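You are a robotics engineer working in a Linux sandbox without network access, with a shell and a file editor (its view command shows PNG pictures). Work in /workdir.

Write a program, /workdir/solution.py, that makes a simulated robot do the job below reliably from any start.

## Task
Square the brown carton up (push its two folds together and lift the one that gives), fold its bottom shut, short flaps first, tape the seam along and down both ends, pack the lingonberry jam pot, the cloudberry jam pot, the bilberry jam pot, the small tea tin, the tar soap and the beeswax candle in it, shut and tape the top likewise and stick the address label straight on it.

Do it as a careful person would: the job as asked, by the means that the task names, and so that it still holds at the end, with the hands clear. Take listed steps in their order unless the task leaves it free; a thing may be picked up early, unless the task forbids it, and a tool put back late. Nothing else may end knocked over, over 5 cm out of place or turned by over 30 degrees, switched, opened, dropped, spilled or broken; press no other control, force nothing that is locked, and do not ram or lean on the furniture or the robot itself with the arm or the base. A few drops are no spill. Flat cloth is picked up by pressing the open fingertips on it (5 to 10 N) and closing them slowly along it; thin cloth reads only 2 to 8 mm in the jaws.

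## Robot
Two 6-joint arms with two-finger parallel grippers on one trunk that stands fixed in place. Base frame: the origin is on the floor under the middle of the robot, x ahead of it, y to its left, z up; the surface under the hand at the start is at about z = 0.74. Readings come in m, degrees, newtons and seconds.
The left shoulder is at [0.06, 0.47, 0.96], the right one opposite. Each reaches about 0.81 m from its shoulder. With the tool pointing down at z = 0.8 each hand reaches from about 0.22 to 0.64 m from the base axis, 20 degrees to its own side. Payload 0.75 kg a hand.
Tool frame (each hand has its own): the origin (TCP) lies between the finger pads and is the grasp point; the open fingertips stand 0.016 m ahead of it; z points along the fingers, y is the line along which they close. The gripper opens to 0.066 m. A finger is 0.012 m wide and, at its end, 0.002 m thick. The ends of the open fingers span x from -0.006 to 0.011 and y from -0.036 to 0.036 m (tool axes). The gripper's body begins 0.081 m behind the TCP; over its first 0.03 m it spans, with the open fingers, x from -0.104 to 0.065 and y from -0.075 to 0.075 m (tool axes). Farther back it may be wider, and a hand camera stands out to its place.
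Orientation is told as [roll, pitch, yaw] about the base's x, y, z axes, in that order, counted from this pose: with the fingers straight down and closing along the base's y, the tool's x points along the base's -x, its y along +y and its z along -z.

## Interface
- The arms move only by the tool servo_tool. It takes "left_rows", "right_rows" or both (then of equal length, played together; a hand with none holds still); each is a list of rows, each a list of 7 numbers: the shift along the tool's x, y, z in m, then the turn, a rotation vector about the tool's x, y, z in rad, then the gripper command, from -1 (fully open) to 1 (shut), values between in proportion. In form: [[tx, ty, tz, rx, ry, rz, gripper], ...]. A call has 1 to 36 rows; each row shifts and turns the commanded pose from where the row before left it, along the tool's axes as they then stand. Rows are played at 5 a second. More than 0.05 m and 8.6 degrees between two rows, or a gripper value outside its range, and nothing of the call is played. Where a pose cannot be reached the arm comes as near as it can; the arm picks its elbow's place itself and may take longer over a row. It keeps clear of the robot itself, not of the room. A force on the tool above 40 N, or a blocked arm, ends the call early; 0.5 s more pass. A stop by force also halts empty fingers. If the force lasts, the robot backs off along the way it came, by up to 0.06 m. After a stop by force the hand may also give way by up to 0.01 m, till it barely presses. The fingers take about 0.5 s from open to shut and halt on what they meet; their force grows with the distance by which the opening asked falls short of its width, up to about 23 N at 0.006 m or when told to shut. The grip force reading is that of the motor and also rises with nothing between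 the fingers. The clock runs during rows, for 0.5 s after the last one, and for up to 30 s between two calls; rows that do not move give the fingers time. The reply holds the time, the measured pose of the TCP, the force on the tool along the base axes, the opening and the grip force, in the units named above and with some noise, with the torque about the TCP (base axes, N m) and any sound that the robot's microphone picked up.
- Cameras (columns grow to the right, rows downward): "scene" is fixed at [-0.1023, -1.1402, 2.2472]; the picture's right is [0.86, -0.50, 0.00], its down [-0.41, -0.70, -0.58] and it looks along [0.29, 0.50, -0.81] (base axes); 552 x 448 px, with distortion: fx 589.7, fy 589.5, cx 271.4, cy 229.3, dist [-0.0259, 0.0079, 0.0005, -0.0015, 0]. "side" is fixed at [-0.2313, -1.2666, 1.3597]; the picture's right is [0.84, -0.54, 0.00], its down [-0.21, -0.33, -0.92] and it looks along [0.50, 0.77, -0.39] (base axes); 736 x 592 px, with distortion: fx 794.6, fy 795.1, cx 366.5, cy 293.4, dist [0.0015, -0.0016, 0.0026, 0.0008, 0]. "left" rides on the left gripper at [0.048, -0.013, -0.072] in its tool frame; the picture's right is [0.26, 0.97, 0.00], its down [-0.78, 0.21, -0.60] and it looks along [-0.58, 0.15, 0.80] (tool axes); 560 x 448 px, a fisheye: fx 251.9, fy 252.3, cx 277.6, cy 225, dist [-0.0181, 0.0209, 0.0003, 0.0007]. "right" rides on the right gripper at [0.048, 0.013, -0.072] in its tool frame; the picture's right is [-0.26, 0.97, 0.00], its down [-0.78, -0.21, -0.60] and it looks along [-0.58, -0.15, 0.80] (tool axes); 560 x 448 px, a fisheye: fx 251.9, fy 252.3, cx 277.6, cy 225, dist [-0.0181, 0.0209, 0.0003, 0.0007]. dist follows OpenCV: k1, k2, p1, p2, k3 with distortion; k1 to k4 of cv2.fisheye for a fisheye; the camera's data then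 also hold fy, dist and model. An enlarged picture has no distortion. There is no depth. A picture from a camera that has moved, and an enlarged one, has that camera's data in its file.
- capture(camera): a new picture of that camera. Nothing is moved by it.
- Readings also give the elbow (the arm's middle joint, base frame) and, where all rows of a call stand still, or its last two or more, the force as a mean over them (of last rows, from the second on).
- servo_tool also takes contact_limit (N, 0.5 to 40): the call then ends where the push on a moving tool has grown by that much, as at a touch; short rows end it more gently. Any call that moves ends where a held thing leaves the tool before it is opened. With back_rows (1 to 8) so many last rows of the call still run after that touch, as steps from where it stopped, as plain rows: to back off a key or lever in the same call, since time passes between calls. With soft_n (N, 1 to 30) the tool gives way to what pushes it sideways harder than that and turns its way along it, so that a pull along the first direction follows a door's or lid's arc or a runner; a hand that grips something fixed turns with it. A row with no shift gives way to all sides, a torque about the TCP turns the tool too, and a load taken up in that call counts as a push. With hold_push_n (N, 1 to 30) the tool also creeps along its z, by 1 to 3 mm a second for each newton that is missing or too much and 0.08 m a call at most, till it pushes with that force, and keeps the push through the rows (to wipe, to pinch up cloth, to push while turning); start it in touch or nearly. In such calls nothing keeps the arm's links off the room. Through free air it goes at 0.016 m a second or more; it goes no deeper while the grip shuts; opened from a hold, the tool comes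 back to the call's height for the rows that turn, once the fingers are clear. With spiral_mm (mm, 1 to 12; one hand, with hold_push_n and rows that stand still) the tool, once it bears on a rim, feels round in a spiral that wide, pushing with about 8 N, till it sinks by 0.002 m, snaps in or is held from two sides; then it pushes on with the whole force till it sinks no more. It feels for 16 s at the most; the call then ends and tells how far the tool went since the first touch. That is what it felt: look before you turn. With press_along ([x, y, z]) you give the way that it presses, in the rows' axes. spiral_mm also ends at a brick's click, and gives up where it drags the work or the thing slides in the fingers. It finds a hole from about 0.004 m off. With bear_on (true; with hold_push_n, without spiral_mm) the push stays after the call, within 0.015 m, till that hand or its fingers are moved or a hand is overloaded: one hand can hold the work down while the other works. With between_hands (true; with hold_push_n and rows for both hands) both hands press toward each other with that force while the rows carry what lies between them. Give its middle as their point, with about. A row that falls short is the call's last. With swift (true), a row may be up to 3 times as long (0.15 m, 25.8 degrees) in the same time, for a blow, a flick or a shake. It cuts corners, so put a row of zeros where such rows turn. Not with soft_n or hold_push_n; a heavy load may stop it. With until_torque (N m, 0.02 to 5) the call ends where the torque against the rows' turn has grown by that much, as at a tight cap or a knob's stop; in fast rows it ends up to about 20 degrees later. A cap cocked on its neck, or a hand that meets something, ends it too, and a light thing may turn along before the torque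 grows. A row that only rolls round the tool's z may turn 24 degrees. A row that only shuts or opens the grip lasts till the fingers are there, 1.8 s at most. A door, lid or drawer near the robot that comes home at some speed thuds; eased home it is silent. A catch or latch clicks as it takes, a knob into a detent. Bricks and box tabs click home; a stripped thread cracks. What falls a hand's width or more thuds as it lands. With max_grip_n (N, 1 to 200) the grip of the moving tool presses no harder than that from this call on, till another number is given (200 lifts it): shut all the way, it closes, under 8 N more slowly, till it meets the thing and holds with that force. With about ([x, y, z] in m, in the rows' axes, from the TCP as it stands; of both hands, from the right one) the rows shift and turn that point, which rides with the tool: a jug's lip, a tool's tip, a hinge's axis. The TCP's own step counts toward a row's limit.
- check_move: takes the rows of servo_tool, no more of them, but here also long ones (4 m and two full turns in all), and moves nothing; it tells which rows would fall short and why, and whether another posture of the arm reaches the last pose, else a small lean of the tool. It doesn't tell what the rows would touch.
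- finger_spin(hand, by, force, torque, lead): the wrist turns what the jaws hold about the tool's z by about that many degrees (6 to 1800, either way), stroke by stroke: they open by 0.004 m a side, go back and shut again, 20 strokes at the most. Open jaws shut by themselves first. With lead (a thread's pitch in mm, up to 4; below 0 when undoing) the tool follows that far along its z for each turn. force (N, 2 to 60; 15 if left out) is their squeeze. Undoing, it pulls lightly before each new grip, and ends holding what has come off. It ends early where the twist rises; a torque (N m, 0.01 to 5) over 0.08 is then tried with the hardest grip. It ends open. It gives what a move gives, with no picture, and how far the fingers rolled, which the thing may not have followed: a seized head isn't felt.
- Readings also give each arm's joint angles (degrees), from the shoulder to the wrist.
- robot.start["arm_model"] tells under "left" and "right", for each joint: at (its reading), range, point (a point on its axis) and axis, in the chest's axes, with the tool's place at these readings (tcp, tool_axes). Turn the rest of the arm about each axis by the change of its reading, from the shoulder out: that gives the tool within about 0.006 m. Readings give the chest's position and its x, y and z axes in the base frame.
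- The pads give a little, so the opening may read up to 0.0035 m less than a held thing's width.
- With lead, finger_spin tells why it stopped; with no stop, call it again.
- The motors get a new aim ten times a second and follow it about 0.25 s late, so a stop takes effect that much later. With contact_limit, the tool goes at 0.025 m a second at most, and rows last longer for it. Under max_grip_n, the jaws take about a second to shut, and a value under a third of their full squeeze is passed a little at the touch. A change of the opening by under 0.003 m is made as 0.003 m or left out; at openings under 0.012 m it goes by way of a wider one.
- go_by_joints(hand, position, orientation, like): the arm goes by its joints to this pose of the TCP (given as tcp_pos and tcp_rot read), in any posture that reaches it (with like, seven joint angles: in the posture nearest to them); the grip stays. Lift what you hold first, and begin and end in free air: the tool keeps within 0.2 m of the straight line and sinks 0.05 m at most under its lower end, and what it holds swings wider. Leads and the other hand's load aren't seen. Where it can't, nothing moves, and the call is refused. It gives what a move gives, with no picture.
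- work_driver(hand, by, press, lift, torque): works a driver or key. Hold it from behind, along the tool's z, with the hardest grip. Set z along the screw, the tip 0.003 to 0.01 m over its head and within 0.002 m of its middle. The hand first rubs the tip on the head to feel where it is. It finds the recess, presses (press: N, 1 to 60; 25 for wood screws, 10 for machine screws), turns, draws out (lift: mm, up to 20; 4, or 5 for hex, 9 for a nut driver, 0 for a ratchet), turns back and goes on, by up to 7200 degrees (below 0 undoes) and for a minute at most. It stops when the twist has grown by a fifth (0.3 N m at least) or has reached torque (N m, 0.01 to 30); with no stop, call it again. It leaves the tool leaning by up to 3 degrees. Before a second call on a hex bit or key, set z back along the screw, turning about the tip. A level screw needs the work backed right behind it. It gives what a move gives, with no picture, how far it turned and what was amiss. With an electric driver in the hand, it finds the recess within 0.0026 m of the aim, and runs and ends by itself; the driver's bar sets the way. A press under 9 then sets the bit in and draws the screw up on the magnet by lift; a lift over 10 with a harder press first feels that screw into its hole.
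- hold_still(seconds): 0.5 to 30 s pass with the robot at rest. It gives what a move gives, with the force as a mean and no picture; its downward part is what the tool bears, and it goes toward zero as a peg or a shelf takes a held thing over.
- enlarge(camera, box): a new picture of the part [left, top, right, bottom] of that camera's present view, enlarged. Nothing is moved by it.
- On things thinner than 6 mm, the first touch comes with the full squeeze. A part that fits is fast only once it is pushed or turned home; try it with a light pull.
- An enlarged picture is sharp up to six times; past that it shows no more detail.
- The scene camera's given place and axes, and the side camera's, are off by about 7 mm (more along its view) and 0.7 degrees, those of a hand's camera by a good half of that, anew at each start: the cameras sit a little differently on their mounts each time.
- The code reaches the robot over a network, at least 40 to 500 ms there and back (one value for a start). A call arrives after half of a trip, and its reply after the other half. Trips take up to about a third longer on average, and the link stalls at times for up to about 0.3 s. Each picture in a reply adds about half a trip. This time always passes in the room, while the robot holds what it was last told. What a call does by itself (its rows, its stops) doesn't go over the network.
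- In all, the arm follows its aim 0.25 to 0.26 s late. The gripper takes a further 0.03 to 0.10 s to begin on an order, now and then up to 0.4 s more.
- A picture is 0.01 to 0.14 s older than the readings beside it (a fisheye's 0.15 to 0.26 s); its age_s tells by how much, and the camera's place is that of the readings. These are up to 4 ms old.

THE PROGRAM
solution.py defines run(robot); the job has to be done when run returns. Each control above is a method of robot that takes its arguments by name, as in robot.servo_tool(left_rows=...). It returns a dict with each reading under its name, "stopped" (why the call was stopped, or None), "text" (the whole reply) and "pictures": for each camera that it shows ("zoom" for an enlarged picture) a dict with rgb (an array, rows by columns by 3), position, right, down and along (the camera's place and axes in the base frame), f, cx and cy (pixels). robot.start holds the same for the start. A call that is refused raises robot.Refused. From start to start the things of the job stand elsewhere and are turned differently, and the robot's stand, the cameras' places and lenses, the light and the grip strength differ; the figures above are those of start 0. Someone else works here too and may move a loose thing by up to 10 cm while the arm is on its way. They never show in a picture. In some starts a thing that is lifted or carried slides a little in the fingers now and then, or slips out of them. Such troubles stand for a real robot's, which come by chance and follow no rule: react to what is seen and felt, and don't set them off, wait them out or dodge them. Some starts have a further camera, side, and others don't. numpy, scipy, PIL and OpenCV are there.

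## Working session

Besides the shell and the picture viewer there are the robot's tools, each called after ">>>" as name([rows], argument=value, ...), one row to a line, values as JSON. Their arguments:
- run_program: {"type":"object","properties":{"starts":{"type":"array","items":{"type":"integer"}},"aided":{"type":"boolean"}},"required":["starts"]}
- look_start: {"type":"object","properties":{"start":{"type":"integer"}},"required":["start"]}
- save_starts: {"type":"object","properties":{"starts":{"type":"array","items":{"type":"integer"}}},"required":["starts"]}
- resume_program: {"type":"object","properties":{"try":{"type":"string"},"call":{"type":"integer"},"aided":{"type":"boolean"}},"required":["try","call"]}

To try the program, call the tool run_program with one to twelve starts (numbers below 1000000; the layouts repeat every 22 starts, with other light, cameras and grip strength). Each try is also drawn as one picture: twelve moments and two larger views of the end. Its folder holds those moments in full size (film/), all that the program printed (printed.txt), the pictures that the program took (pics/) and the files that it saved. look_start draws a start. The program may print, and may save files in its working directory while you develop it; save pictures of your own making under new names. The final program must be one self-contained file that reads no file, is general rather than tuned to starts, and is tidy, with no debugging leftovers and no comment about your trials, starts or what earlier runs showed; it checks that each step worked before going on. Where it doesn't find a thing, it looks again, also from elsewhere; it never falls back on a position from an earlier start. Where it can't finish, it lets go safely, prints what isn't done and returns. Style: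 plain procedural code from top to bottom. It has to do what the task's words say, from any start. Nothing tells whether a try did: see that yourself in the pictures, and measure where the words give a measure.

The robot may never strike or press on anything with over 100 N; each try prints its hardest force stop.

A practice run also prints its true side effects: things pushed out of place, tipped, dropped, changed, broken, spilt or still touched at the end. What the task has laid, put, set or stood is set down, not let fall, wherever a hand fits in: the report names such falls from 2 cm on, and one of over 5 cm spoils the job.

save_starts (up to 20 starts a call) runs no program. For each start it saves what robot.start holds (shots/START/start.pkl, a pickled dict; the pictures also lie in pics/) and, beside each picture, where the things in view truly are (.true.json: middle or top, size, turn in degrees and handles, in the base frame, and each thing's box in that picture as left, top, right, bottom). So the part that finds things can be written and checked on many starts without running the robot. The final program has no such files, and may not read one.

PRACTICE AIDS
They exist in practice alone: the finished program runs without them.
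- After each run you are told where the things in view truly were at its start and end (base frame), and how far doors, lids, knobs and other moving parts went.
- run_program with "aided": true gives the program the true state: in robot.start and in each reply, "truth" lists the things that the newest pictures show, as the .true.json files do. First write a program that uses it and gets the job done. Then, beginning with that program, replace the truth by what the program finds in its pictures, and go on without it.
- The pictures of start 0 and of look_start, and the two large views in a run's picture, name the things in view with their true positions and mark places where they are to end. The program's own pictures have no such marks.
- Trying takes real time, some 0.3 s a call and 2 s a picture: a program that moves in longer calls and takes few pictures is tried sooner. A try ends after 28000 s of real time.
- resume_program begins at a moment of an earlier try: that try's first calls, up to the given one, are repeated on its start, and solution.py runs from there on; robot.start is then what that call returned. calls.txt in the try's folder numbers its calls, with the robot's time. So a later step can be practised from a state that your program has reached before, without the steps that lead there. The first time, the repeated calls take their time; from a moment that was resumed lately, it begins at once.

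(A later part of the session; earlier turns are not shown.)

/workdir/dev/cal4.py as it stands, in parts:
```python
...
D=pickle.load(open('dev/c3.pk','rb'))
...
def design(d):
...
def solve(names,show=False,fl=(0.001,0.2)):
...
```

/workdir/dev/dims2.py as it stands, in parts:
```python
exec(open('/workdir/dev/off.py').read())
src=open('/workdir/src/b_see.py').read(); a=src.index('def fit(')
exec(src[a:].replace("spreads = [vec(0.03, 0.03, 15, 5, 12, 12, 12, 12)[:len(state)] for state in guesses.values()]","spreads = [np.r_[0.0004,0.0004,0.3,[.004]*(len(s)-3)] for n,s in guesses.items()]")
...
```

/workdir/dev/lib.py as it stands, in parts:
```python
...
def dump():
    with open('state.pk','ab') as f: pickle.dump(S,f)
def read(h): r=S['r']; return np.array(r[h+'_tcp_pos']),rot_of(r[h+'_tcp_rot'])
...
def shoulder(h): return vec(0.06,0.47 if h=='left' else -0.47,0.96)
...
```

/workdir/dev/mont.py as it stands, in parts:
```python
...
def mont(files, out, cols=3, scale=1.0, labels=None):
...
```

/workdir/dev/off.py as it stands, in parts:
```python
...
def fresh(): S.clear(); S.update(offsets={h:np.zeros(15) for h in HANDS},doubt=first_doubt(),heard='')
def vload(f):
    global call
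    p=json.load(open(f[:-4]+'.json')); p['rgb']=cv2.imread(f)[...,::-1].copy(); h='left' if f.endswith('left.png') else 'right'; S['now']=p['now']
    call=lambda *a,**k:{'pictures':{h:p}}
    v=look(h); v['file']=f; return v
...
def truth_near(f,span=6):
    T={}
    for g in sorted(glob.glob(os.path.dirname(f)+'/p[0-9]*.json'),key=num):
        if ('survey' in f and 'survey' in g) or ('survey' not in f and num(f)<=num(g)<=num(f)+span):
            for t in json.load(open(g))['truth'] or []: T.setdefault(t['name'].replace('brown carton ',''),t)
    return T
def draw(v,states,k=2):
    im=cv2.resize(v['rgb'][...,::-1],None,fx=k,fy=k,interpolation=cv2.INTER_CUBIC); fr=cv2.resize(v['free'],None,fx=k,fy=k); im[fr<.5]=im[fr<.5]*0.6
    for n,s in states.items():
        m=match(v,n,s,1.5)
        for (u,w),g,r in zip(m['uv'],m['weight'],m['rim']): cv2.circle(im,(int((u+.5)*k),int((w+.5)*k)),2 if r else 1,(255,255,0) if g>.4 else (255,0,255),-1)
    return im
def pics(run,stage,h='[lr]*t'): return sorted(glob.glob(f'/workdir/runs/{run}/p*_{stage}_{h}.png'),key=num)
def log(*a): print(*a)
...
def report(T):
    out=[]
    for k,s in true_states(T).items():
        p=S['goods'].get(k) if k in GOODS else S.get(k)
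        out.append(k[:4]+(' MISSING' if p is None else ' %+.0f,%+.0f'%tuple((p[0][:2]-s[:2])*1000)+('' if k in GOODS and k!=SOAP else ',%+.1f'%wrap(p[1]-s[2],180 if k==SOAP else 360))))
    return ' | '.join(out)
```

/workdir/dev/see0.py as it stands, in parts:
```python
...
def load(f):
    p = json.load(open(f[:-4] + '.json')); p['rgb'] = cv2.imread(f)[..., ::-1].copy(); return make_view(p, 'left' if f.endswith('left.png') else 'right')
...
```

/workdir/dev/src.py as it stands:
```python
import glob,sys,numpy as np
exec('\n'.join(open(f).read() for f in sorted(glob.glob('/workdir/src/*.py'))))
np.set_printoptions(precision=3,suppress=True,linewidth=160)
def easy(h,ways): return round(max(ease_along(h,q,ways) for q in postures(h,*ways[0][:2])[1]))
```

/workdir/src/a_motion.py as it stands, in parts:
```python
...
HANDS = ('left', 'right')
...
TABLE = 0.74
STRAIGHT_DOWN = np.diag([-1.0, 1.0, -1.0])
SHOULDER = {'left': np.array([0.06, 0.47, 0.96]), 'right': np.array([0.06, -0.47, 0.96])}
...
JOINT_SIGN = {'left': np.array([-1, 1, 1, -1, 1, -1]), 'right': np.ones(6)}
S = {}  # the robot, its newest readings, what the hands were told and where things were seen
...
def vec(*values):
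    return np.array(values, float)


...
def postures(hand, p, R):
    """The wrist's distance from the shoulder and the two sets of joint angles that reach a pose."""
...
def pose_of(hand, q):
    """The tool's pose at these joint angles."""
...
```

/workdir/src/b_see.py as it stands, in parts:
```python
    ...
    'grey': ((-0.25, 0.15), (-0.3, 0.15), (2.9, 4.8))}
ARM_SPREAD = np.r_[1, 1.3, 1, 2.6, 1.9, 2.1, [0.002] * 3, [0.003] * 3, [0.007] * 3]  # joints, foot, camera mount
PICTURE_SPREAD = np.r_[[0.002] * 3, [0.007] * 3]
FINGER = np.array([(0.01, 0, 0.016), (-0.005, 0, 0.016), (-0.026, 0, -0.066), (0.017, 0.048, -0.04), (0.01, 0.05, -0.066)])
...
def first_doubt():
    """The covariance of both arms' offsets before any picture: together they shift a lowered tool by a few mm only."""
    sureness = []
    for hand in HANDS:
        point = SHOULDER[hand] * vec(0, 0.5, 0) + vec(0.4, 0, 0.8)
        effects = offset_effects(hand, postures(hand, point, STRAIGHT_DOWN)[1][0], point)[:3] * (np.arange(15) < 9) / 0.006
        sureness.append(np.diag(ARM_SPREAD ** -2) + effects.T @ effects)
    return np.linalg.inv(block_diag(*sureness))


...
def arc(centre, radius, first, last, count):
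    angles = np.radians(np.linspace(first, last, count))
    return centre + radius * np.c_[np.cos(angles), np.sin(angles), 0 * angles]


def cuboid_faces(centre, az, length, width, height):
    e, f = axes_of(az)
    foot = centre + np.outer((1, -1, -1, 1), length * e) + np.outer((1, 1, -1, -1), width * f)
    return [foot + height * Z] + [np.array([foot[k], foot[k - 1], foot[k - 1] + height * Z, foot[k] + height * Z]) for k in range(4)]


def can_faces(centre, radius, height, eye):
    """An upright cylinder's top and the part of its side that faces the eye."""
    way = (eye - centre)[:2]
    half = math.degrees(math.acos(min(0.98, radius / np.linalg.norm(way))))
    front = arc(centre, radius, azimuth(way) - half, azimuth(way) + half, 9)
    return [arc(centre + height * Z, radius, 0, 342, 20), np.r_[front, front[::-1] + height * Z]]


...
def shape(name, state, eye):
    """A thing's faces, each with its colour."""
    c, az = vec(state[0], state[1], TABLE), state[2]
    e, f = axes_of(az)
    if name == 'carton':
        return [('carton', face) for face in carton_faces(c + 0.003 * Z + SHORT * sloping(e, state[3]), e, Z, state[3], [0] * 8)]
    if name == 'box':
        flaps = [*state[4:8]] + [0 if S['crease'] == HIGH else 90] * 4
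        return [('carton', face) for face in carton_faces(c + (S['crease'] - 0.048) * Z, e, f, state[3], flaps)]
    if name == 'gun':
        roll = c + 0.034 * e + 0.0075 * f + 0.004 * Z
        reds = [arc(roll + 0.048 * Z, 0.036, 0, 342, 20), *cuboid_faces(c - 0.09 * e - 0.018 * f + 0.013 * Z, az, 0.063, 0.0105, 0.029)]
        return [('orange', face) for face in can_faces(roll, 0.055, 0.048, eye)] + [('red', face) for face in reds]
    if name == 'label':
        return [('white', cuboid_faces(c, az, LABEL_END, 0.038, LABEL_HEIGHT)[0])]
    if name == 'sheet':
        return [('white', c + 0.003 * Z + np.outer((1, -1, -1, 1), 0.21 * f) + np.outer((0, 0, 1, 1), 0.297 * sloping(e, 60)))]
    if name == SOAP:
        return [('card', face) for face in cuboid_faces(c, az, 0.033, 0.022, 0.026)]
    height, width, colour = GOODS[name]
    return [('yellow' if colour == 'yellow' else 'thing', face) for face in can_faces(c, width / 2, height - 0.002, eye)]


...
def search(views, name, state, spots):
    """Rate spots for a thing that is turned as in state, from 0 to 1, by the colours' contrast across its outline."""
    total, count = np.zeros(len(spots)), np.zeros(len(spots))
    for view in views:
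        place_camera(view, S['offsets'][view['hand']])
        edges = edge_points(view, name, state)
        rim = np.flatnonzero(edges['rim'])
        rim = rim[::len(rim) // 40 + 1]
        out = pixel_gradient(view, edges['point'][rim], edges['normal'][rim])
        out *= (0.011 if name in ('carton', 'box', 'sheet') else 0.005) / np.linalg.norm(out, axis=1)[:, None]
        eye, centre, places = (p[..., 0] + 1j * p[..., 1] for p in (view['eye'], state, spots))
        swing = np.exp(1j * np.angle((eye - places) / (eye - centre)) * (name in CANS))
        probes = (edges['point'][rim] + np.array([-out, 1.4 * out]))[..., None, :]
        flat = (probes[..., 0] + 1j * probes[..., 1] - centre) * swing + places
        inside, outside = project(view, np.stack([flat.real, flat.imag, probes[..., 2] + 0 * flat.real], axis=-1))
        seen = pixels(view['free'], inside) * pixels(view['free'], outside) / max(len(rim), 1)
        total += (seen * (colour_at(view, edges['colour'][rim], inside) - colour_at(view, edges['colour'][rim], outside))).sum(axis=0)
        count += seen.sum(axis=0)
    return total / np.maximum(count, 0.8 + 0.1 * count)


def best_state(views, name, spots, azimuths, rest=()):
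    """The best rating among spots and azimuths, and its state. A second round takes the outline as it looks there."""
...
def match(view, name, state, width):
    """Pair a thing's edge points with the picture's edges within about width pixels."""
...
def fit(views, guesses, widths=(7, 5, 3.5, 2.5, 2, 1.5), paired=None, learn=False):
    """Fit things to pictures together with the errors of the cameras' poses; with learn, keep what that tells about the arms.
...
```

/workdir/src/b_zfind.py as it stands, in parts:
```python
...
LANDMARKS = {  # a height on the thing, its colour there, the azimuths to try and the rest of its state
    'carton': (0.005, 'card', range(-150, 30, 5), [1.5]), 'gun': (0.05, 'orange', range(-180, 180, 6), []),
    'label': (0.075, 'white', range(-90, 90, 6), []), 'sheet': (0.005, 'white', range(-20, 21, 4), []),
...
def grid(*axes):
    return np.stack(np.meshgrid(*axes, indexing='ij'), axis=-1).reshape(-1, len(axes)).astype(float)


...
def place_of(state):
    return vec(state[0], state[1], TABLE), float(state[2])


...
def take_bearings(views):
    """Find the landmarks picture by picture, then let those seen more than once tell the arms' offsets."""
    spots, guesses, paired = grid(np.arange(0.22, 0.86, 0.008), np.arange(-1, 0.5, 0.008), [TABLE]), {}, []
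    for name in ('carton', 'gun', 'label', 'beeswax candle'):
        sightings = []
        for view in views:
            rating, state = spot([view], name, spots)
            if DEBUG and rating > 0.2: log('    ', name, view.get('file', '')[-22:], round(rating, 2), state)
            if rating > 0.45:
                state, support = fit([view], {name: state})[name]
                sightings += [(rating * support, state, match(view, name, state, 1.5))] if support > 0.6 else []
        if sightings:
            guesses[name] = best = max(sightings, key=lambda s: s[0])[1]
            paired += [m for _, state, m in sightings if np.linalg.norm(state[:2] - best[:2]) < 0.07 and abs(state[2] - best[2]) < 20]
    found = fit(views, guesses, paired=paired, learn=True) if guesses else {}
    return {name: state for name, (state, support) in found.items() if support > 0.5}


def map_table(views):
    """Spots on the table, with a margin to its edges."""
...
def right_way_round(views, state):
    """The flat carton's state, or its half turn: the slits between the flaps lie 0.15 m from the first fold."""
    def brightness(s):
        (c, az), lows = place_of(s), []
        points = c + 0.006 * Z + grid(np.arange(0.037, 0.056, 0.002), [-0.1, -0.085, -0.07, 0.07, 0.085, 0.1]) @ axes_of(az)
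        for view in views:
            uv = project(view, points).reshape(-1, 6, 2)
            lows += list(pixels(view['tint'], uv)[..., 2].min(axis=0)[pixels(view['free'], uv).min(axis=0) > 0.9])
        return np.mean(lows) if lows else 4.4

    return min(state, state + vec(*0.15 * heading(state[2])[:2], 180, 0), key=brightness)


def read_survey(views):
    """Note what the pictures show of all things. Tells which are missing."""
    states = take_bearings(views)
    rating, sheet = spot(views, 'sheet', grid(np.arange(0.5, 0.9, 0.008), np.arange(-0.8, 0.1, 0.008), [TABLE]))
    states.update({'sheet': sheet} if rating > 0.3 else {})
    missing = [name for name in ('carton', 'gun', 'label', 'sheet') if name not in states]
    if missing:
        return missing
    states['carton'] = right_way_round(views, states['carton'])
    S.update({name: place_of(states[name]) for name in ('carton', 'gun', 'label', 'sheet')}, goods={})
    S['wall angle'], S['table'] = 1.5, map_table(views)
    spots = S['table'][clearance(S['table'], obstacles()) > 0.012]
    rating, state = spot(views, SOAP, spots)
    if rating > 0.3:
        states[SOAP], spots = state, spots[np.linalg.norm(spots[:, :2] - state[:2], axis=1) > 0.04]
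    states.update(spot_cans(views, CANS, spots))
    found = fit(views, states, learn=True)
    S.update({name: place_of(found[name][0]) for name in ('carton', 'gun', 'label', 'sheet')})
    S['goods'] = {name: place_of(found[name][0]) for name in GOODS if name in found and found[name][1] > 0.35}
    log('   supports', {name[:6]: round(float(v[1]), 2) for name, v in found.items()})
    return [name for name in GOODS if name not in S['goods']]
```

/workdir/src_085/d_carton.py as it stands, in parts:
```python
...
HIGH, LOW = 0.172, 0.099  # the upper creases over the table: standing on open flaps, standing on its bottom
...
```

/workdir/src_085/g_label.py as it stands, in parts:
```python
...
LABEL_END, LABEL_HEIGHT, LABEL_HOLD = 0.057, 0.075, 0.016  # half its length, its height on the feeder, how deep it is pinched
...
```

```bash
cd /workdir && python3 - <<'EOF'
import pickle,glob
pickle.dump(sum([pickle.load(open(f,'rb')) for f in sorted(glob.glob('/tmp/d_086*.pk'))],[]),open('/workdir/dev/c3.pk','wb'))
EOF
cat > /tmp/a.py <<'EOF'
__name__='x'
exec(open('/workdir/dev/cal4.py').read())
base=['q','mrot','mpos','foot']; fl=(0.0005,0.1)
solve(base,fl=fl)
for k in D[0]['B']:
    if k not in base: solve(base+[k],fl=fl)
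x,sl=solve(['q','mrot','mpos','foot','footrot','grav','lash'],True,fl=fl)
EOF
python3 /tmp/a.py; grep -h -o 'chest[^]]*]*' runs/086_start1/printed.txt | head -3; ls shots 2>/dev/null | head -30 | tr '\n' ' '
```

```text
['q', 'mrot', 'mpos', 'foot'] res [1.3 0.7 1.  1.2 2.5 1.1] nll 851 good 152 out 5
['q', 'mrot', 'mpos', 'foot', 'footrot'] res [0.8 0.6 0.9 1.  1.8 1. ] nll 751 good 152 out 5
['q', 'mrot', 'mpos', 'foot', 'gain'] res [1.2 0.6 0.9 1.  2.3 1. ] nll 913 good 152 out 5
['q', 'mrot', 'mpos', 'foot', 'len'] res [1.2 0.7 1.  1.2 2.5 1.1] nll 848 good 152 out 5
['q', 'mrot', 'mpos', 'foot', 'grav'] res [1.2 0.7 0.9 1.2 2.4 1.1] nll 864 good 152 out 6
['q', 'mrot', 'mpos', 'foot', 'gravs'] res [1.1 0.6 0.9 1.2 2.3 1.1] nll 870 good 152 out 5
['q', 'mrot', 'mpos', 'foot', 'lash'] res [1.3 0.7 1.  1.2 2.5 1. ] nll 863 good 152 out 5
['q', 'mrot', 'mpos', 'foot', 'sin'] res [1.1 0.7 0.9 0.9 2.4 0.9] nll 969 good 152 out 4
['q', 'mrot', 'mpos', 'foot', 'tpos'] res [1.3 0.7 0.9 1.2 2.5 1.1] nll 852 good 152 out 5
['q', 'mrot', 'mpos', 'foot', 'trot'] res [1.3 0.7 1.  1.2 2.5 1.1] nll 853 good 152 out 5
['q', 'mrot', 'mpos', 'foot', 'wpos'] res [1.3 0.7 1.  1.2 2.5 1.1] nll 851 good 152 out 5
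['q', 'mrot', 'mpos', 'foot', 'slen'] res [1.2 0.7 0.9 1.2 2.5 1.1] nll 847 good 152 out 5
['q', 'mrot', 'mpos', 'foot', 'footrot', 'grav', 'lash'] res [0.8 0.6 0.9 1.1 1.8 1. ] nll 772 good 152 out 5
   ('start1', 'left') [ 0.2  0.4  0.3 -0.6 -1.9  2.2] [ 0.  -0.4  0.1] [-1.   4.6  0.9] [-4.7 -0.3  0.8] [-0.1 -0.2]
   ('start1', 'right') [ 1.4 -0.1 -0.8 -4.4 -1.9  3.3] [ 0.2 -0.6  0.3] [-2.8  1.2  2.1] [-9.1  1.7 -4. ] [0.1 0.6]
   ('start11', 'left') [-1.   0.3  0.1  2.8  1.9 -0.4] [-0.3  0.1  0. ] [-2.5 -1.6 -0.9] [ 7.7 -0.6 -1.9] [ 0.3 -0.3]
   ('start11', 'right') [ 0.1 -0.3  0.2 -0.2  1.3  0.7] [ 0.3 -0.3  0.1] [ 0.9 -1.5  1.3] [ 5.4 -0.4 -0.8] [0.2 0.3]
   ('start20', 'left') [ 0.8 -0.  -0.2 -2.9 -1.7  0.1] [-0.7  0.2 -0.1] [ 2.   1.8 -4.6] [-7.   3.5 -4.1] [-0.2 -0.1]
   ('start20', 'right') [ 0.2  0.3  0.2 -0.9 -3.5  2. ] [0.2 0.2 0.2] [  4.5   1.8 -13.2] [-11.6   1.2  -3.2] [ 0.2 -0.5]
   grav [-0.0, -0.02, 0.28, 0.2, 0.4]
   lash [0.15, -0.05, -0.03, -0.01, -0.0]
0 1 10 11 12 13 14 15 16 17 18 19 2 20 21 22 23 24 25 26 27 28 29 3 30 31 32 33 34 35 
```

```bash
cd /workdir && cat > /tmp/a.py <<'EOF'
__name__='x'
exec(open('/workdir/dev/cal4.py').read())
x,sl=solve(['q','mrot','mpos','foot','footrot'],True,fl=(0.0005,0.1))
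for g,(st,h) in enumerate(groups):
    s=pickle.load(open(f'shots/{st[5:]}/start.pkl','rb')); q0=np.delete(s[h+'_joint angles'],2)*JOINT_SIGN[h]; out=[]
    sg=1 if h=='left' else -1
    for q in [q0]+[postures(h,vec(*p),STRAIGHT_DOWN)[1][0] for p in ((.4,sg*.2,.8),(.4,sg*.47,.8),(.4,sg*.47,1.0),(.3,sg*.2,.9))]:
        p=pose_of(h,q)[0]; B=design(dict(hand=h,q=q,eye=p)); out.append((sum(B[k][0]@x[sl[k,g]] for k in('q','foot','footrot'))[:3]*1000).round())
    print(st,h,*out,s['chest position'])
EOF
python3 /tmp/a.py
```

```text
['q', 'mrot', 'mpos', 'foot', 'footrot'] res [0.8 0.6 0.9 1.  1.8 1. ] nll 751 good 152 out 5
   ('start1', 'left') [ 0.2  0.4  0.2 -0.6 -1.9  2.2] [ 0.1 -0.4  0.1] [-1.   4.6  0.7] [-4.8 -0.4  0.6] [ 0.  -0.2]
   ('start1', 'right') [ 1.4  0.  -0.9 -4.4 -1.9  3.3] [ 0.2 -0.5  0.3] [-2.8  1.1  1.6] [-9.   1.8 -4.6] [0.1 0.7]
   ('start11', 'left') [-1.   0.3 -0.   2.8  1.9 -0.4] [-0.3  0.1  0. ] [-2.5 -1.5 -1.3] [ 7.7 -0.7 -2.3] [ 0.3 -0.2]
   ('start11', 'right') [ 0.1 -0.2  0.1 -0.2  1.3  0.7] [ 0.3 -0.3  0.1] [ 0.9 -1.5  0.9] [ 5.6 -0.2 -1.2] [0.1 0.4]
   ('start20', 'left') [ 0.8  0.  -0.3 -2.8 -1.7  0.1] [-0.6  0.2 -0.1] [ 2.   1.8 -4.9] [-7.   3.5 -4.3] [-0.1 -0.1]
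   ('start20', 'right') [ 0.2  0.3  0.1 -0.9 -3.5  2. ] [0.2 0.2 0.2] [  4.6   1.8 -13.7] [-11.5   1.3  -3.8] [ 0.2 -0.4]
start1 left [-2. -5. -3.] [-2. -3. -2.] [-1. -1. -2.] [ 1. -1. -2.] [-2. -4. -2.] [-0.0002, -0.0001, 0.96]
start1 right [ 4.  0. -4.] [-0.  9. -4.] [ 2.  0. -6.] [ 2. -5. -4.] [ 2.  8. -3.] [-0.0002, -0.0001, 0.96]
start11 left [ 6.  5. -5.] [ 3.  5. -5.] [ 1.  1. -3.] [ 1.  3. -3.] [ 5.  6. -5.] [-0.0002, -0.0001, 0.9599]
start11 right [ 3. -5. -1.] [ 1. -3. -2.] [-1.  0. -2.] [ 0. -1. -3.] [ 2. -4. -1.] [-0.0002, -0.0001, 0.9599]
start20 left [-5. -4. -2.] [-2. -3. -2.] [ 1.  2. -3.] [ 0. -1. -3.] [-4. -5. -2.] [0.0, 0.0001, 0.96]
start20 right [-0.  5. -4.] [-2.  7. -4.] [-0.  1. -4.] [ 0. -1. -4.] [-3.  9. -4.] [0.0, 0.0001, 0.96]
```

```bash
cd /workdir && python3 - <<'EOF'
import re
p='src/b_see.py'; s=open(p).read()
s=s.replace("ARM_SPREAD = np.r_[1, 1.3, 1, 2.6, 1.9, 2.1, [0.002] * 3, [0.003] * 3, [0.007] * 3]","ARM_SPREAD = np.r_[0.9, 0.6, 0.6, 2.6, 2.2, 2.1, [0.015] * 3, [0.0035] * 3, [0.006] * 3]")
s=s.replace("PICTURE_SPREAD = np.r_[[0.002] * 3, [0.007] * 3]","PICTURE_SPREAD = np.r_[[0.0015] * 3, [0.005] * 3]")
s=s.replace('''before any picture: together they shift a lowered tool by a few mm only."""''','''before any picture: they cancel for a lowered tool ahead of its shoulder."""''')
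s=s.replace("point = SHOULDER[hand] * vec(0, 0.5, 0) + vec(0.4, 0, 0.8)","point = SHOULDER[hand] + vec(0.34, 0, -0.11)").replace("(np.arange(15) < 9) / 0.006","(np.arange(15) < 9) / 0.002")
s=s.replace("""    if name == 'carton':
        return""","""    if name == 'flat':
        return [('carton', cuboid_faces(c + along * e, az, length, width, height)[0])
                for along, length, width, height in ((-0.03, 0.075, 0.1235, 0.0075), (0.1506, 0.105, 0.1258, 0.0113))]
    if name == 'carton':
        return""")
s=s.replace("roll = c + 0.034 * e + 0.0075 * f + 0.004 * Z","roll = c + 0.036 * e + 0.008 * f + 0.005 * Z").replace("arc(roll + 0.048 * Z, 0.036, 0, 342, 20), *cuboid_faces(c - 0.09 * e - 0.018 * f + 0.013 * Z, az, 0.063, 0.0105, 0.029)","arc(roll + 0.047 * Z, 0.036, 0, 342, 20), *cuboid_faces(c - 0.088 * e - 0.018 * f + 0.013 * Z, az, 0.063, 0.01, 0.027)").replace("can_faces(roll, 0.055, 0.048, eye)","can_faces(roll, 0.0555, 0.047, eye)")
s=s.replace("cuboid_faces(c, az, LABEL_END, 0.038, LABEL_HEIGHT)[0]","cuboid_faces(c, az, LABEL_END + 0.0018, 0.0395, LABEL_HEIGHT)[0]")
s=s.replace("can_faces(c, width / 2, height - 0.002, eye)","can_faces(c + 0.002 * Z, width / 2, height - 0.0035, eye)")
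s=s.replace("if name in ('carton', 'box', 'sheet') else","if name in ('flat', 'carton', 'box', 'sheet') else")
open(p,'w').write(s)
p='src/b_zfind.py'; s=open(p).read()
s=s.replace("'carton': (0.005, 'card', range(-150, 30, 5), [1.5])","'flat': (0.005, 'card', range(-150, 30, 5), [])").replace("for name in ('carton', 'gun', 'label', 'beeswax candle')","for name in ('flat', 'gun', 'label', 'beeswax candle')")
s=s.replace("('carton', 'gun', 'label', 'sheet')","('flat', 'gun', 'label', 'sheet')").replace("states['carton'] = right_way_round(views, states['carton'])","states['flat'] = right_way_round(views, states['flat'])")
s=s.replace("[:2], 180, 0), key","[:2], 180), key").replace("c + 0.006 * Z + grid","c + 0.009 * Z + grid")
s=s.replace("    S['wall angle'], S['table'] = 1.5, map_table(views)","    S['carton'], S['wall angle'], S['table'] = S['flat'], 1.5, map_table(views)").replace("    S['goods'] = {name: place_of(found","    S['carton'] = S['flat']\n    S['goods'] = {name: place_of(found")
open(p,'w').write(s)
EOF
cat > dev/t9.py <<'EOF'
exec(open('/workdir/dev/off.py').read())
np.set_printoptions(precision=1)
TRUE={('start1','left'):[.2,.4,.2,-.6,-1.9,2.2,-1,4.6,.7],('start1','right'):[1.4,0,-.9,-4.4,-1.9,3.3,-2.8,1.1,1.6],('start11','left'):[-1,.3,0,2.8,1.9,-.4,-2.5,-1.5,-1.3],('start11','right'):[.1,-.2,.1,-.2,1.3,.7,.9,-1.5,.9],('start20','left'):[.8,0,-.3,-2.8,-1.7,.1,2,1.8,-4.9],('start20','right'):[.2,.3,.1,-.9,-3.5,2,4.6,1.8,-13.7]}
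for run in sys.argv[1:]:
    fresh(); V=[vload(f) for f in pics(run,'survey')]; t0=time.time()
    print(run,read_survey(V),round(time.time()-t0,1)); print('  ',report(truth_near(V[0]['file'])))
    for h in HANDS: o=S['offsets'][h]; print('  ',h,o[:6],o[6:9]*1000,o[9:12]*1000,TRUE.get((run.split('_')[1],h),''))
EOF
python3 dev/t9.py 086_start1 086_start11 086_start20 | grep -v supports > /tmp/o1 & python3 dev/t9.py 085_start14 085_start8 084_start9 084_start13 | grep -v supports; wait; cat /tmp/o1
```

```text
085_start14 [] 12.6
   cart +1,+1,+0.1 | ling +1,-1 | clou +1,+1 | bilb -0,-3 | smal +1,-1 | tar  +0,-2,-0.2 | bees +3,-1 | labe +1,-2,-0.6 | gun +3,+3,+0.7
   left [-0.9  0.3 -0.   2.9  2.6  1.1] [ 9.1 -2.9  1.2] [-0.1 -1.  -0.8] 
   right [ 0.   0.1  0.4 -0.5  0.6 -4.1] [5.  1.1 0.5] [1.2 0.1 3. ] 
085_start8 [] 13.0
   cart -2,+2,+0.4 | ling +0,-0 | clou -1,+0 | bilb +3,+1 | smal -0,+0 | tar  +1,+0,-0.6 | bees +1,+1 | labe -1,-2,-0.4 | gun -2,+3,+0.1
   left [ 0.7  0.3  0.6 -1.1  0.2  3. ] [ 4.8 -1.4  2.2] [ 1.8 -1.4 -1.3] 
   right [-1.4  0.6  0.1  3.4 -1.5  0.3] [-2.8 -0.1  2.9] [-2.6  1.3 -2.1] 
084_start9 [] 11.6
   cart -4,+3,-0.2 | ling -1,+1 | clou +0,+3 | bilb +3,+1 | smal +4,+4 | tar  +0,+3,-0.4 | bees +3,+4 | labe -0,-2,-0.4 | gun -6,+4,-0.5
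   left [-0.7  0.6  0.1  1.   0.4  0.5] [2.9 2.2 3.5] [ 1.4  1.7 -5.4] 
   right [ 0.4  0.1  0.1 -4.5 -0.8 -3.6] [-1.7  8.4 -1.2] [-0.8 -2.   0.3] 
084_start13 [] 12.5
   cart -2,-1,+0.2 | ling +0,-1 | clou -1,-1 | bilb -1,-2 | smal -2,-2 | tar  -1,-1,-0.2 | bees +0,-1 | labe -1,-2,-0.4 | gun -1,+1,+0.7
   left [-0.5 -0.1 -0.1  1.1  0.6 -1.3] [ 1.5  0.3 -0.4] [-0.3 -0.3 -2.5] 
   right [ 0.5  0.4 -0.  -2.1 -0.3 -1. ] [-0.3  2.3  1.8] [0.1 0.1 1.4] 
086_start1 [] 27.0
   cart -3,+2,+0.3 | ling -3,+1 | clou -2,+1 | bilb -3,-0 | smal -2,+2 | tar  -2,+1,+0.1 | bees -2,+1 | labe -3,+1,-0.1 | gun -1,+4,+0.3
   left [-0.1  0.   0.3 -0.7 -1.8  2. ] [-4.  3.  0.] [-1.3  3.2  1.1] [0.2, 0.4, 0.2, -0.6, -1.9, 2.2, -1, 4.6, 0.7]
   right [ 1.3  0.4 -0.3 -4.3 -2.1  3.4] [-9.2  3.2  0.3] [-5.6  1.6  3.5] [1.4, 0, -0.9, -4.4, -1.9, 3.3, -2.8, 1.1, 1.6]
086_start11 [] 22.0
   cart +1,+0,+0.3 | ling +2,-0 | clou +2,+1 | bilb +3,+1 | smal +3,+0 | tar  +4,-1,+0.7 | bees +2,-0 | labe +3,-1,-0.0 | gun +1,+2,+0.3
   left [-1.   0.6  0.1  3.1  2.  -0.2] [ 7.8 -1.7  1.3] [-3.4  1.  -2.5] [-1, 0.3, 0, 2.8, 1.9, -0.4, -2.5, -1.5, -1.3]
   right [-0.2 -0.   0.5 -0.   1.   0.5] [ 7.2  0.6 -1.3] [-1.2 -2.7 -0.6] [0.1, -0.2, 0.1, -0.2, 1.3, 0.7, 0.9, -1.5, 0.9]
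086_start20 [] 23.5
   cart -2,-0,+0.0 | ling -2,-2 | clou -3,-0 | bilb -4,-2 | smal -2,-1 | tar  -1,-2,-0.2 | bees -2,-1 | labe -3,-2,+0.1 | gun -2,+2,+0.5
   left [ 0.7 -0.1  0.1 -3.1 -2.  -0. ] [-5.7  4.1 -0.2] [ 2.   1.8 -3.2] [0.8, 0, -0.3, -2.8, -1.7, 0.1, 2, 1.8, -4.9]
   right [ 0.2  0.3  0.2 -0.8 -3.4  2. ] [-10.2   1.    3.2] [  4.4   1.1 -11.3] [0.2, 0.3, 0.1, -0.9, -3.5, 2, 4.6, 1.8, -13.7]
```

```bash
cd /workdir && cat > dev/boxcases.py <<'EOF'
# cases of find_box from old logs: (state, height, files, true centre, az, flaps)
import re,glob,os
def box_cases(run):
    L=open(f'/workdir/runs/{run}/log.txt').read().split('\n'); F={int(os.path.basename(f).split('_')[0][1:]):f for f in glob.glob(f'/workdir/runs/{run}/p*.png')}
    out=[]; n=0; low=False
    for i,l in enumerate(L):
        m=re.match(r'\s+@(\d+)',l)
        if m: n=int(m[1])
        if l.startswith('====  flip'): flipping=0
        m=re.match(r'\s+box (\w+) \[(.*)\] (\S+)',l)
        if m:
            st=m[1]; c=[float(x) for x in m[2].split()]; fl=eval(L[i+1].split('flaps')[1])
            k=2 if st in('open','taped','left','held') else 1
            fs=[F[j] for j in range(n-8,n) if j in F and F[j].endswith(('left.png','right.png'))][-k:]
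            if '_flip_' in fs[-1] and st=='open': low=True
            out.append(dict(run=run,state=st,low=low,files=fs,c=c,az=float(m[3]),flaps=fl,n=n))
    return out
EOF
cat > dev/t10.py <<'EOF'
exec(open('/workdir/dev/off.py').read()); from boxcases import box_cases
import pickle
for run in sys.argv[1:]:
    fresh(); V=[vload(f) for f in pics(run,'survey')]; read_survey(V); S.pop('now'); pickle.dump(dict(S),open(f'/workdir/dev/S_{run}.pk','wb'))
    print(run,[(c['state'][0]+str(c['n'])+'L'*c['low']) for c in box_cases(run) if c['state']!='packing'])
EOF
ls -d runs/08[345]*; python3 dev/t10.py 085_start14 085_start8 085_start20 085_start1 | grep -v supports > /tmp/o1 & python3 dev/t10.py $(cd runs; ls -d 084*) | grep -v supports; wait; cat /tmp/o1
```

```text
runs/083_start11
runs/083_start13
runs/083_start14
runs/083_start9
runs/084_start11
runs/084_start13
runs/084_start14
runs/084_start9
runs/085_start1
runs/085_start14
runs/085_start20
runs/085_start8
084_start11 ['o200', 'f210', 'f222', 'l239', 'l246', 'h267', 't395', 'o426L', 'o442L', 'o615L', 'o632L', 'f642L', 'f652L', 'l669L', 'l676L', 'h697L']
084_start13 ['o231', 'f241', 'f252', 'l269', 'l276', 'h297', 't404', 'o436L', 'o452L', 'o650L', 'o667L', 'f677L', 'f687L', 'l704L', 'l711L', 'h732L', 't862L']
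084_start14 ['o180', 'f190', 'f202', 'l219', 'l226', 'h247', 't359', 'o391L', 'o407L', 'o574L', 'o591L', 'f601L', 'f611L', 'l628L', 'l635L', 'h656L']
084_start9 ['o186', 'o202', 'f212', 'f227', 'l244', 'l251', 'h273', 't425', 'o457L', 'o473L', 'o630L', 'o647L', 'f657L', 'f666L', 'l682L', 'l689L', 'h711L']
085_start14 ['o168', 'o184', 'f194', 'f205', 'l222', 'l229', 'h250', 't382', 'o414L', 'o430L', 'o599L', 'o615L', 'f625L', 'f635L', 'l652L', 'l659L', 'h680L', 't813L', 't869L']
085_start8 ['o233', 'o249', 'f259', 'f270', 'l288', 'l295', 'h316', 't502', 'o534L', 'o550L', 'o711L', 'o727L', 'o743L', 'f753L', 'f763L', 'l780L', 'l787L', 'h808L', 't911L', 't963L']
085_start20 ['o203', 'o219', 'o235', 'o251', 'f261', 'f272', 'l290', 'o299', 'l316', 'o328']
085_start1 []
```

```bash
cd /workdir && cat >> src/b_zfind.py <<'EOF'


def agreement(views, name, state):
    """How many of a thing's edge points the pictures bear out, less a share for each that they do not."""
    return sum((match(view, name, state, 2)['weight'] - 0.42).sum() for view in views)


def scan_angle(views, name, state, index, angles):
    """The state with that value at index which the pictures bear out best."""
    return max((np.r_[state[:index], angle, state[index + 1:]] for angle in angles), key=lambda s: agreement(views, name, s))


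def around(place, radius, step):
    return vec(place[0], place[1], TABLE) + grid(*2 * [np.arange(-radius, radius + 1e-6, step)], [0])


FLAPS = ('right', 'far', 'left', 'near')


def read_box(views, radius):
    """The box's state near where it is thought to be, and how well the pictures bear it out."""
    c, az = S['box']
    state = best_state(views, 'box', around(c, radius, 0.008), az + np.arange(-18, 19, 3), [90, *(S['flaps'][k] for k in FLAPS)])[1]
    for widths in ((5, 3.5, 2.5), (3, 2, 1.5)):
        for k in (0, 2, 1, 3):
            state = scan_angle(views, 'box', state, 4 + k, range(-18, 103, 6))
        state, support = fit(views, {'box': state}, widths)['box']
    return state, support
EOF
cat > dev/t11.py <<'EOF'
exec(open('/workdir/dev/off.py').read()); from boxcases import box_cases
rng=np.random.default_rng(0); ims=[]; np.set_printoptions(precision=0)
def expect(c,prev):
    f=dict(prev)
    if c['state'] in('taped','held'): f=dict.fromkeys(f,95)
    if c['state']=='left': f.update(far=85,near=85,left=35 if prev['left']<20 else 45)
    if c['state']=='far': f['far' if prev['far']<42 else 'near']=50
    return f
for run in sys.argv[1:]:
    prev=dict.fromkeys(FLAPS,0)
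    for c in box_cases(run):
        if c['state']=='packing': continue
        if c['state']=='open' and c['flaps']['left']<10 and c['flaps']['far']<10: prev=dict.fromkeys(FLAPS,0)
        S.clear(); S.update(pickle.load(open(f'dev/S_{run}.pk','rb'))); V=[vload(f) for f in c['files']]
        S['crease']=LOW if c['low'] else HIGH; S['box']=(vec(*c['c'])+np.r_[rng.uniform(-.025,.025,2),0],c['az']+rng.uniform(-8,8)); S['flaps']=expect(c,prev); t0=time.time()
        s,sup=read_box(V,0.048); tf=vec(*[c['flaps'][k] for k in FLAPS]); prev=c['flaps']
        d=(s[:2]-c['c'][:2])*1000; bad=np.abs(d).max()>5 or abs(s[2]-c['az'])>2 or np.abs(np.minimum(s[4:],90)-np.minimum(tf,90)).max()>10
        if bad or os.environ.get('ALL'): print(run[4:],c['state'],c['n'],'L'*c['low'],d,'%.1f %.0f'%(s[2]-c['az'],s[3]),s[4:],tf.round(),'%.2f %.1fs'%(sup,time.time()-t0),'BAD'*int(bad))
        if bad: ims+=[cv2.putText(draw(v,{'box':s},1),f"{run[4:]} {c['state']} {c['n']}",(30,30),0,.6,(0,255,255),2) for v in V]
if ims: mont(ims[:12],'/tmp/m.png',4,0.85)
EOF
ALL=1 python3 dev/t11.py 085_start14 085_start20
```

```text
start14 open 168  [ 2. -2.] -0.0 87 [ 3.  0. -0.  2.] [ 1.  0.  0. -0.] 0.78 1.1s 
start14 open 184  [ 2. -3.] 1.1 87 [3. 1. 0. 4.] [ 1.  0.  0. -0.] 0.77 1.1s 
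start14 far 194  [ 1. -2.] 0.9 87 [ 7. 58. -3.  4.] [ 1. 58.  0. -0.] 0.74 0.5s 
start14 far 205  [2. 1.] 1.3 88 [ 4. 59. -3. 58.] [ 1. 57.  0. 56.] 0.75 0.5s 
start14 left 222  [ 5. -1.] 0.8 87 [ 2. 91. 38. 88.] [-2. 88. 40. 83.] 0.75 1.1s 
start14 left 229  [ 3. -0.] 0.8 87 [ 1. 91. 45. 85.] [-2. 89. 46. 84.] 0.75 1.0s 
start14 held 250  [-19.  -8.] 3.9 98 [92. 25. 99. 48.] [90. 90. 90. 90.] 0.51 1.1s BAD
start14 taped 382  [1. 0.] 0.4 87 [ 78. 102. 101.  12.] [90. 90. 90. 90.] 0.75 1.1s BAD
start14 open 414 L [ 1. -2.] 0.1 92 [3. 1. 1. 3.] [ 1.  1. -0.  0.] 0.77 1.1s 
start14 open 430 L [ 2. -2.] -0.3 93 [3. 1. 1. 1.] [ 0.  1. -0.  0.] 0.86 1.1s 
start14 open 599 L [ 1. -1.] -0.6 93 [1. 1. 1. 2.] [-1.  1. -1.  0.] 0.83 1.1s 
start14 open 615 L [ 1. -1.] 0.5 92 [3. 1. 0. 1.] [ 1.  1. -1.  0.] 0.82 1.1s 
start14 far 625 L [5. 3.] -0.3 92 [  5.  58. -10.   2.] [ 1. 57. -1.  0.] 0.82 0.6s 
start14 far 635 L [3. 2.] -0.2 92 [ 5. 59. -8. 59.] [ 1. 57. -1. 56.] 0.77 0.5s 
start14 left 652 L [ 3. -0.] 0.1 92 [ 1. 92. 35. 89.] [-2. 82. 36. 88.] 0.82 1.0s 
start14 left 659 L [ 4. -1.] 0.1 92 [ 2. 91. 43. 88.] [-2. 84. 45. 89.] 0.81 1.0s 
start14 held 680 L [3. 2.] 0.1 91 [88. 95. 90. 54.] [90. 90. 90. 90.] 0.71 1.0s BAD
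start14 taped 813 L [ 2. -3.] -0.0 92 [79. 92. 79. -7.] [90. 90. 90. 90.] 0.82 1.1s BAD
start14 taped 869 L [ 2. -2.] 0.0 92 [ 75. 101. 101. -10.] [90. 90. 90. 90.] 0.80 1.1s BAD
start20 open 203  [-7. -0.] 2.0 92 [ 3. -0.  1.  4.] [-2.  0. -0.  2.] 0.72 1.2s BAD
start20 open 219  [-7. -0.] 3.9 92 [ 1. -0.  2.  4.] [-1.  0. -0.  1.] 0.68 1.1s BAD
start20 open 235  [-9.  4.] 5.0 93 [ 2. 93. -1.  1.] [-1.  0. -0.  1.] 0.64 1.2s BAD
start20 open 251  [-7.  3.] -0.4 88 [ 2. -1.  5.  2.] [-1.  0. -0.  1.] 0.59 1.1s BAD
start20 far 261  [2. 5.] -0.2 88 [ 2. 55. -5.  1.] [-1. 55. -1.  1.] 0.88 0.6s BAD
start20 far 272  [-0.  5.] -1.8 89 [-4. 53. -3. 65.] [-1. 54. -1. 59.] 0.77 0.6s 
start20 left 290  [-1. -1.] 0.8 91 [ 2. 54.  4. 85.] [-1. 54.  6. 75.] 0.82 1.1s 
start20 open 299  [-7. -3.] 0.6 90 [ 5. 55.  1. 83.] [-1. 54.  1. 70.] 0.72 1.2s BAD
start20 left 316  [-6. -6.] -0.6 90 [ 5. 53. -1. 97.] [-1. 54.  6. 79.] 0.70 1.0s BAD
start20 open 328  [ 1. -0.] 0.6 91 [ 4. 54. -4. 76.] [-1. 54.  1. 72.] 0.63 1.1s 
```

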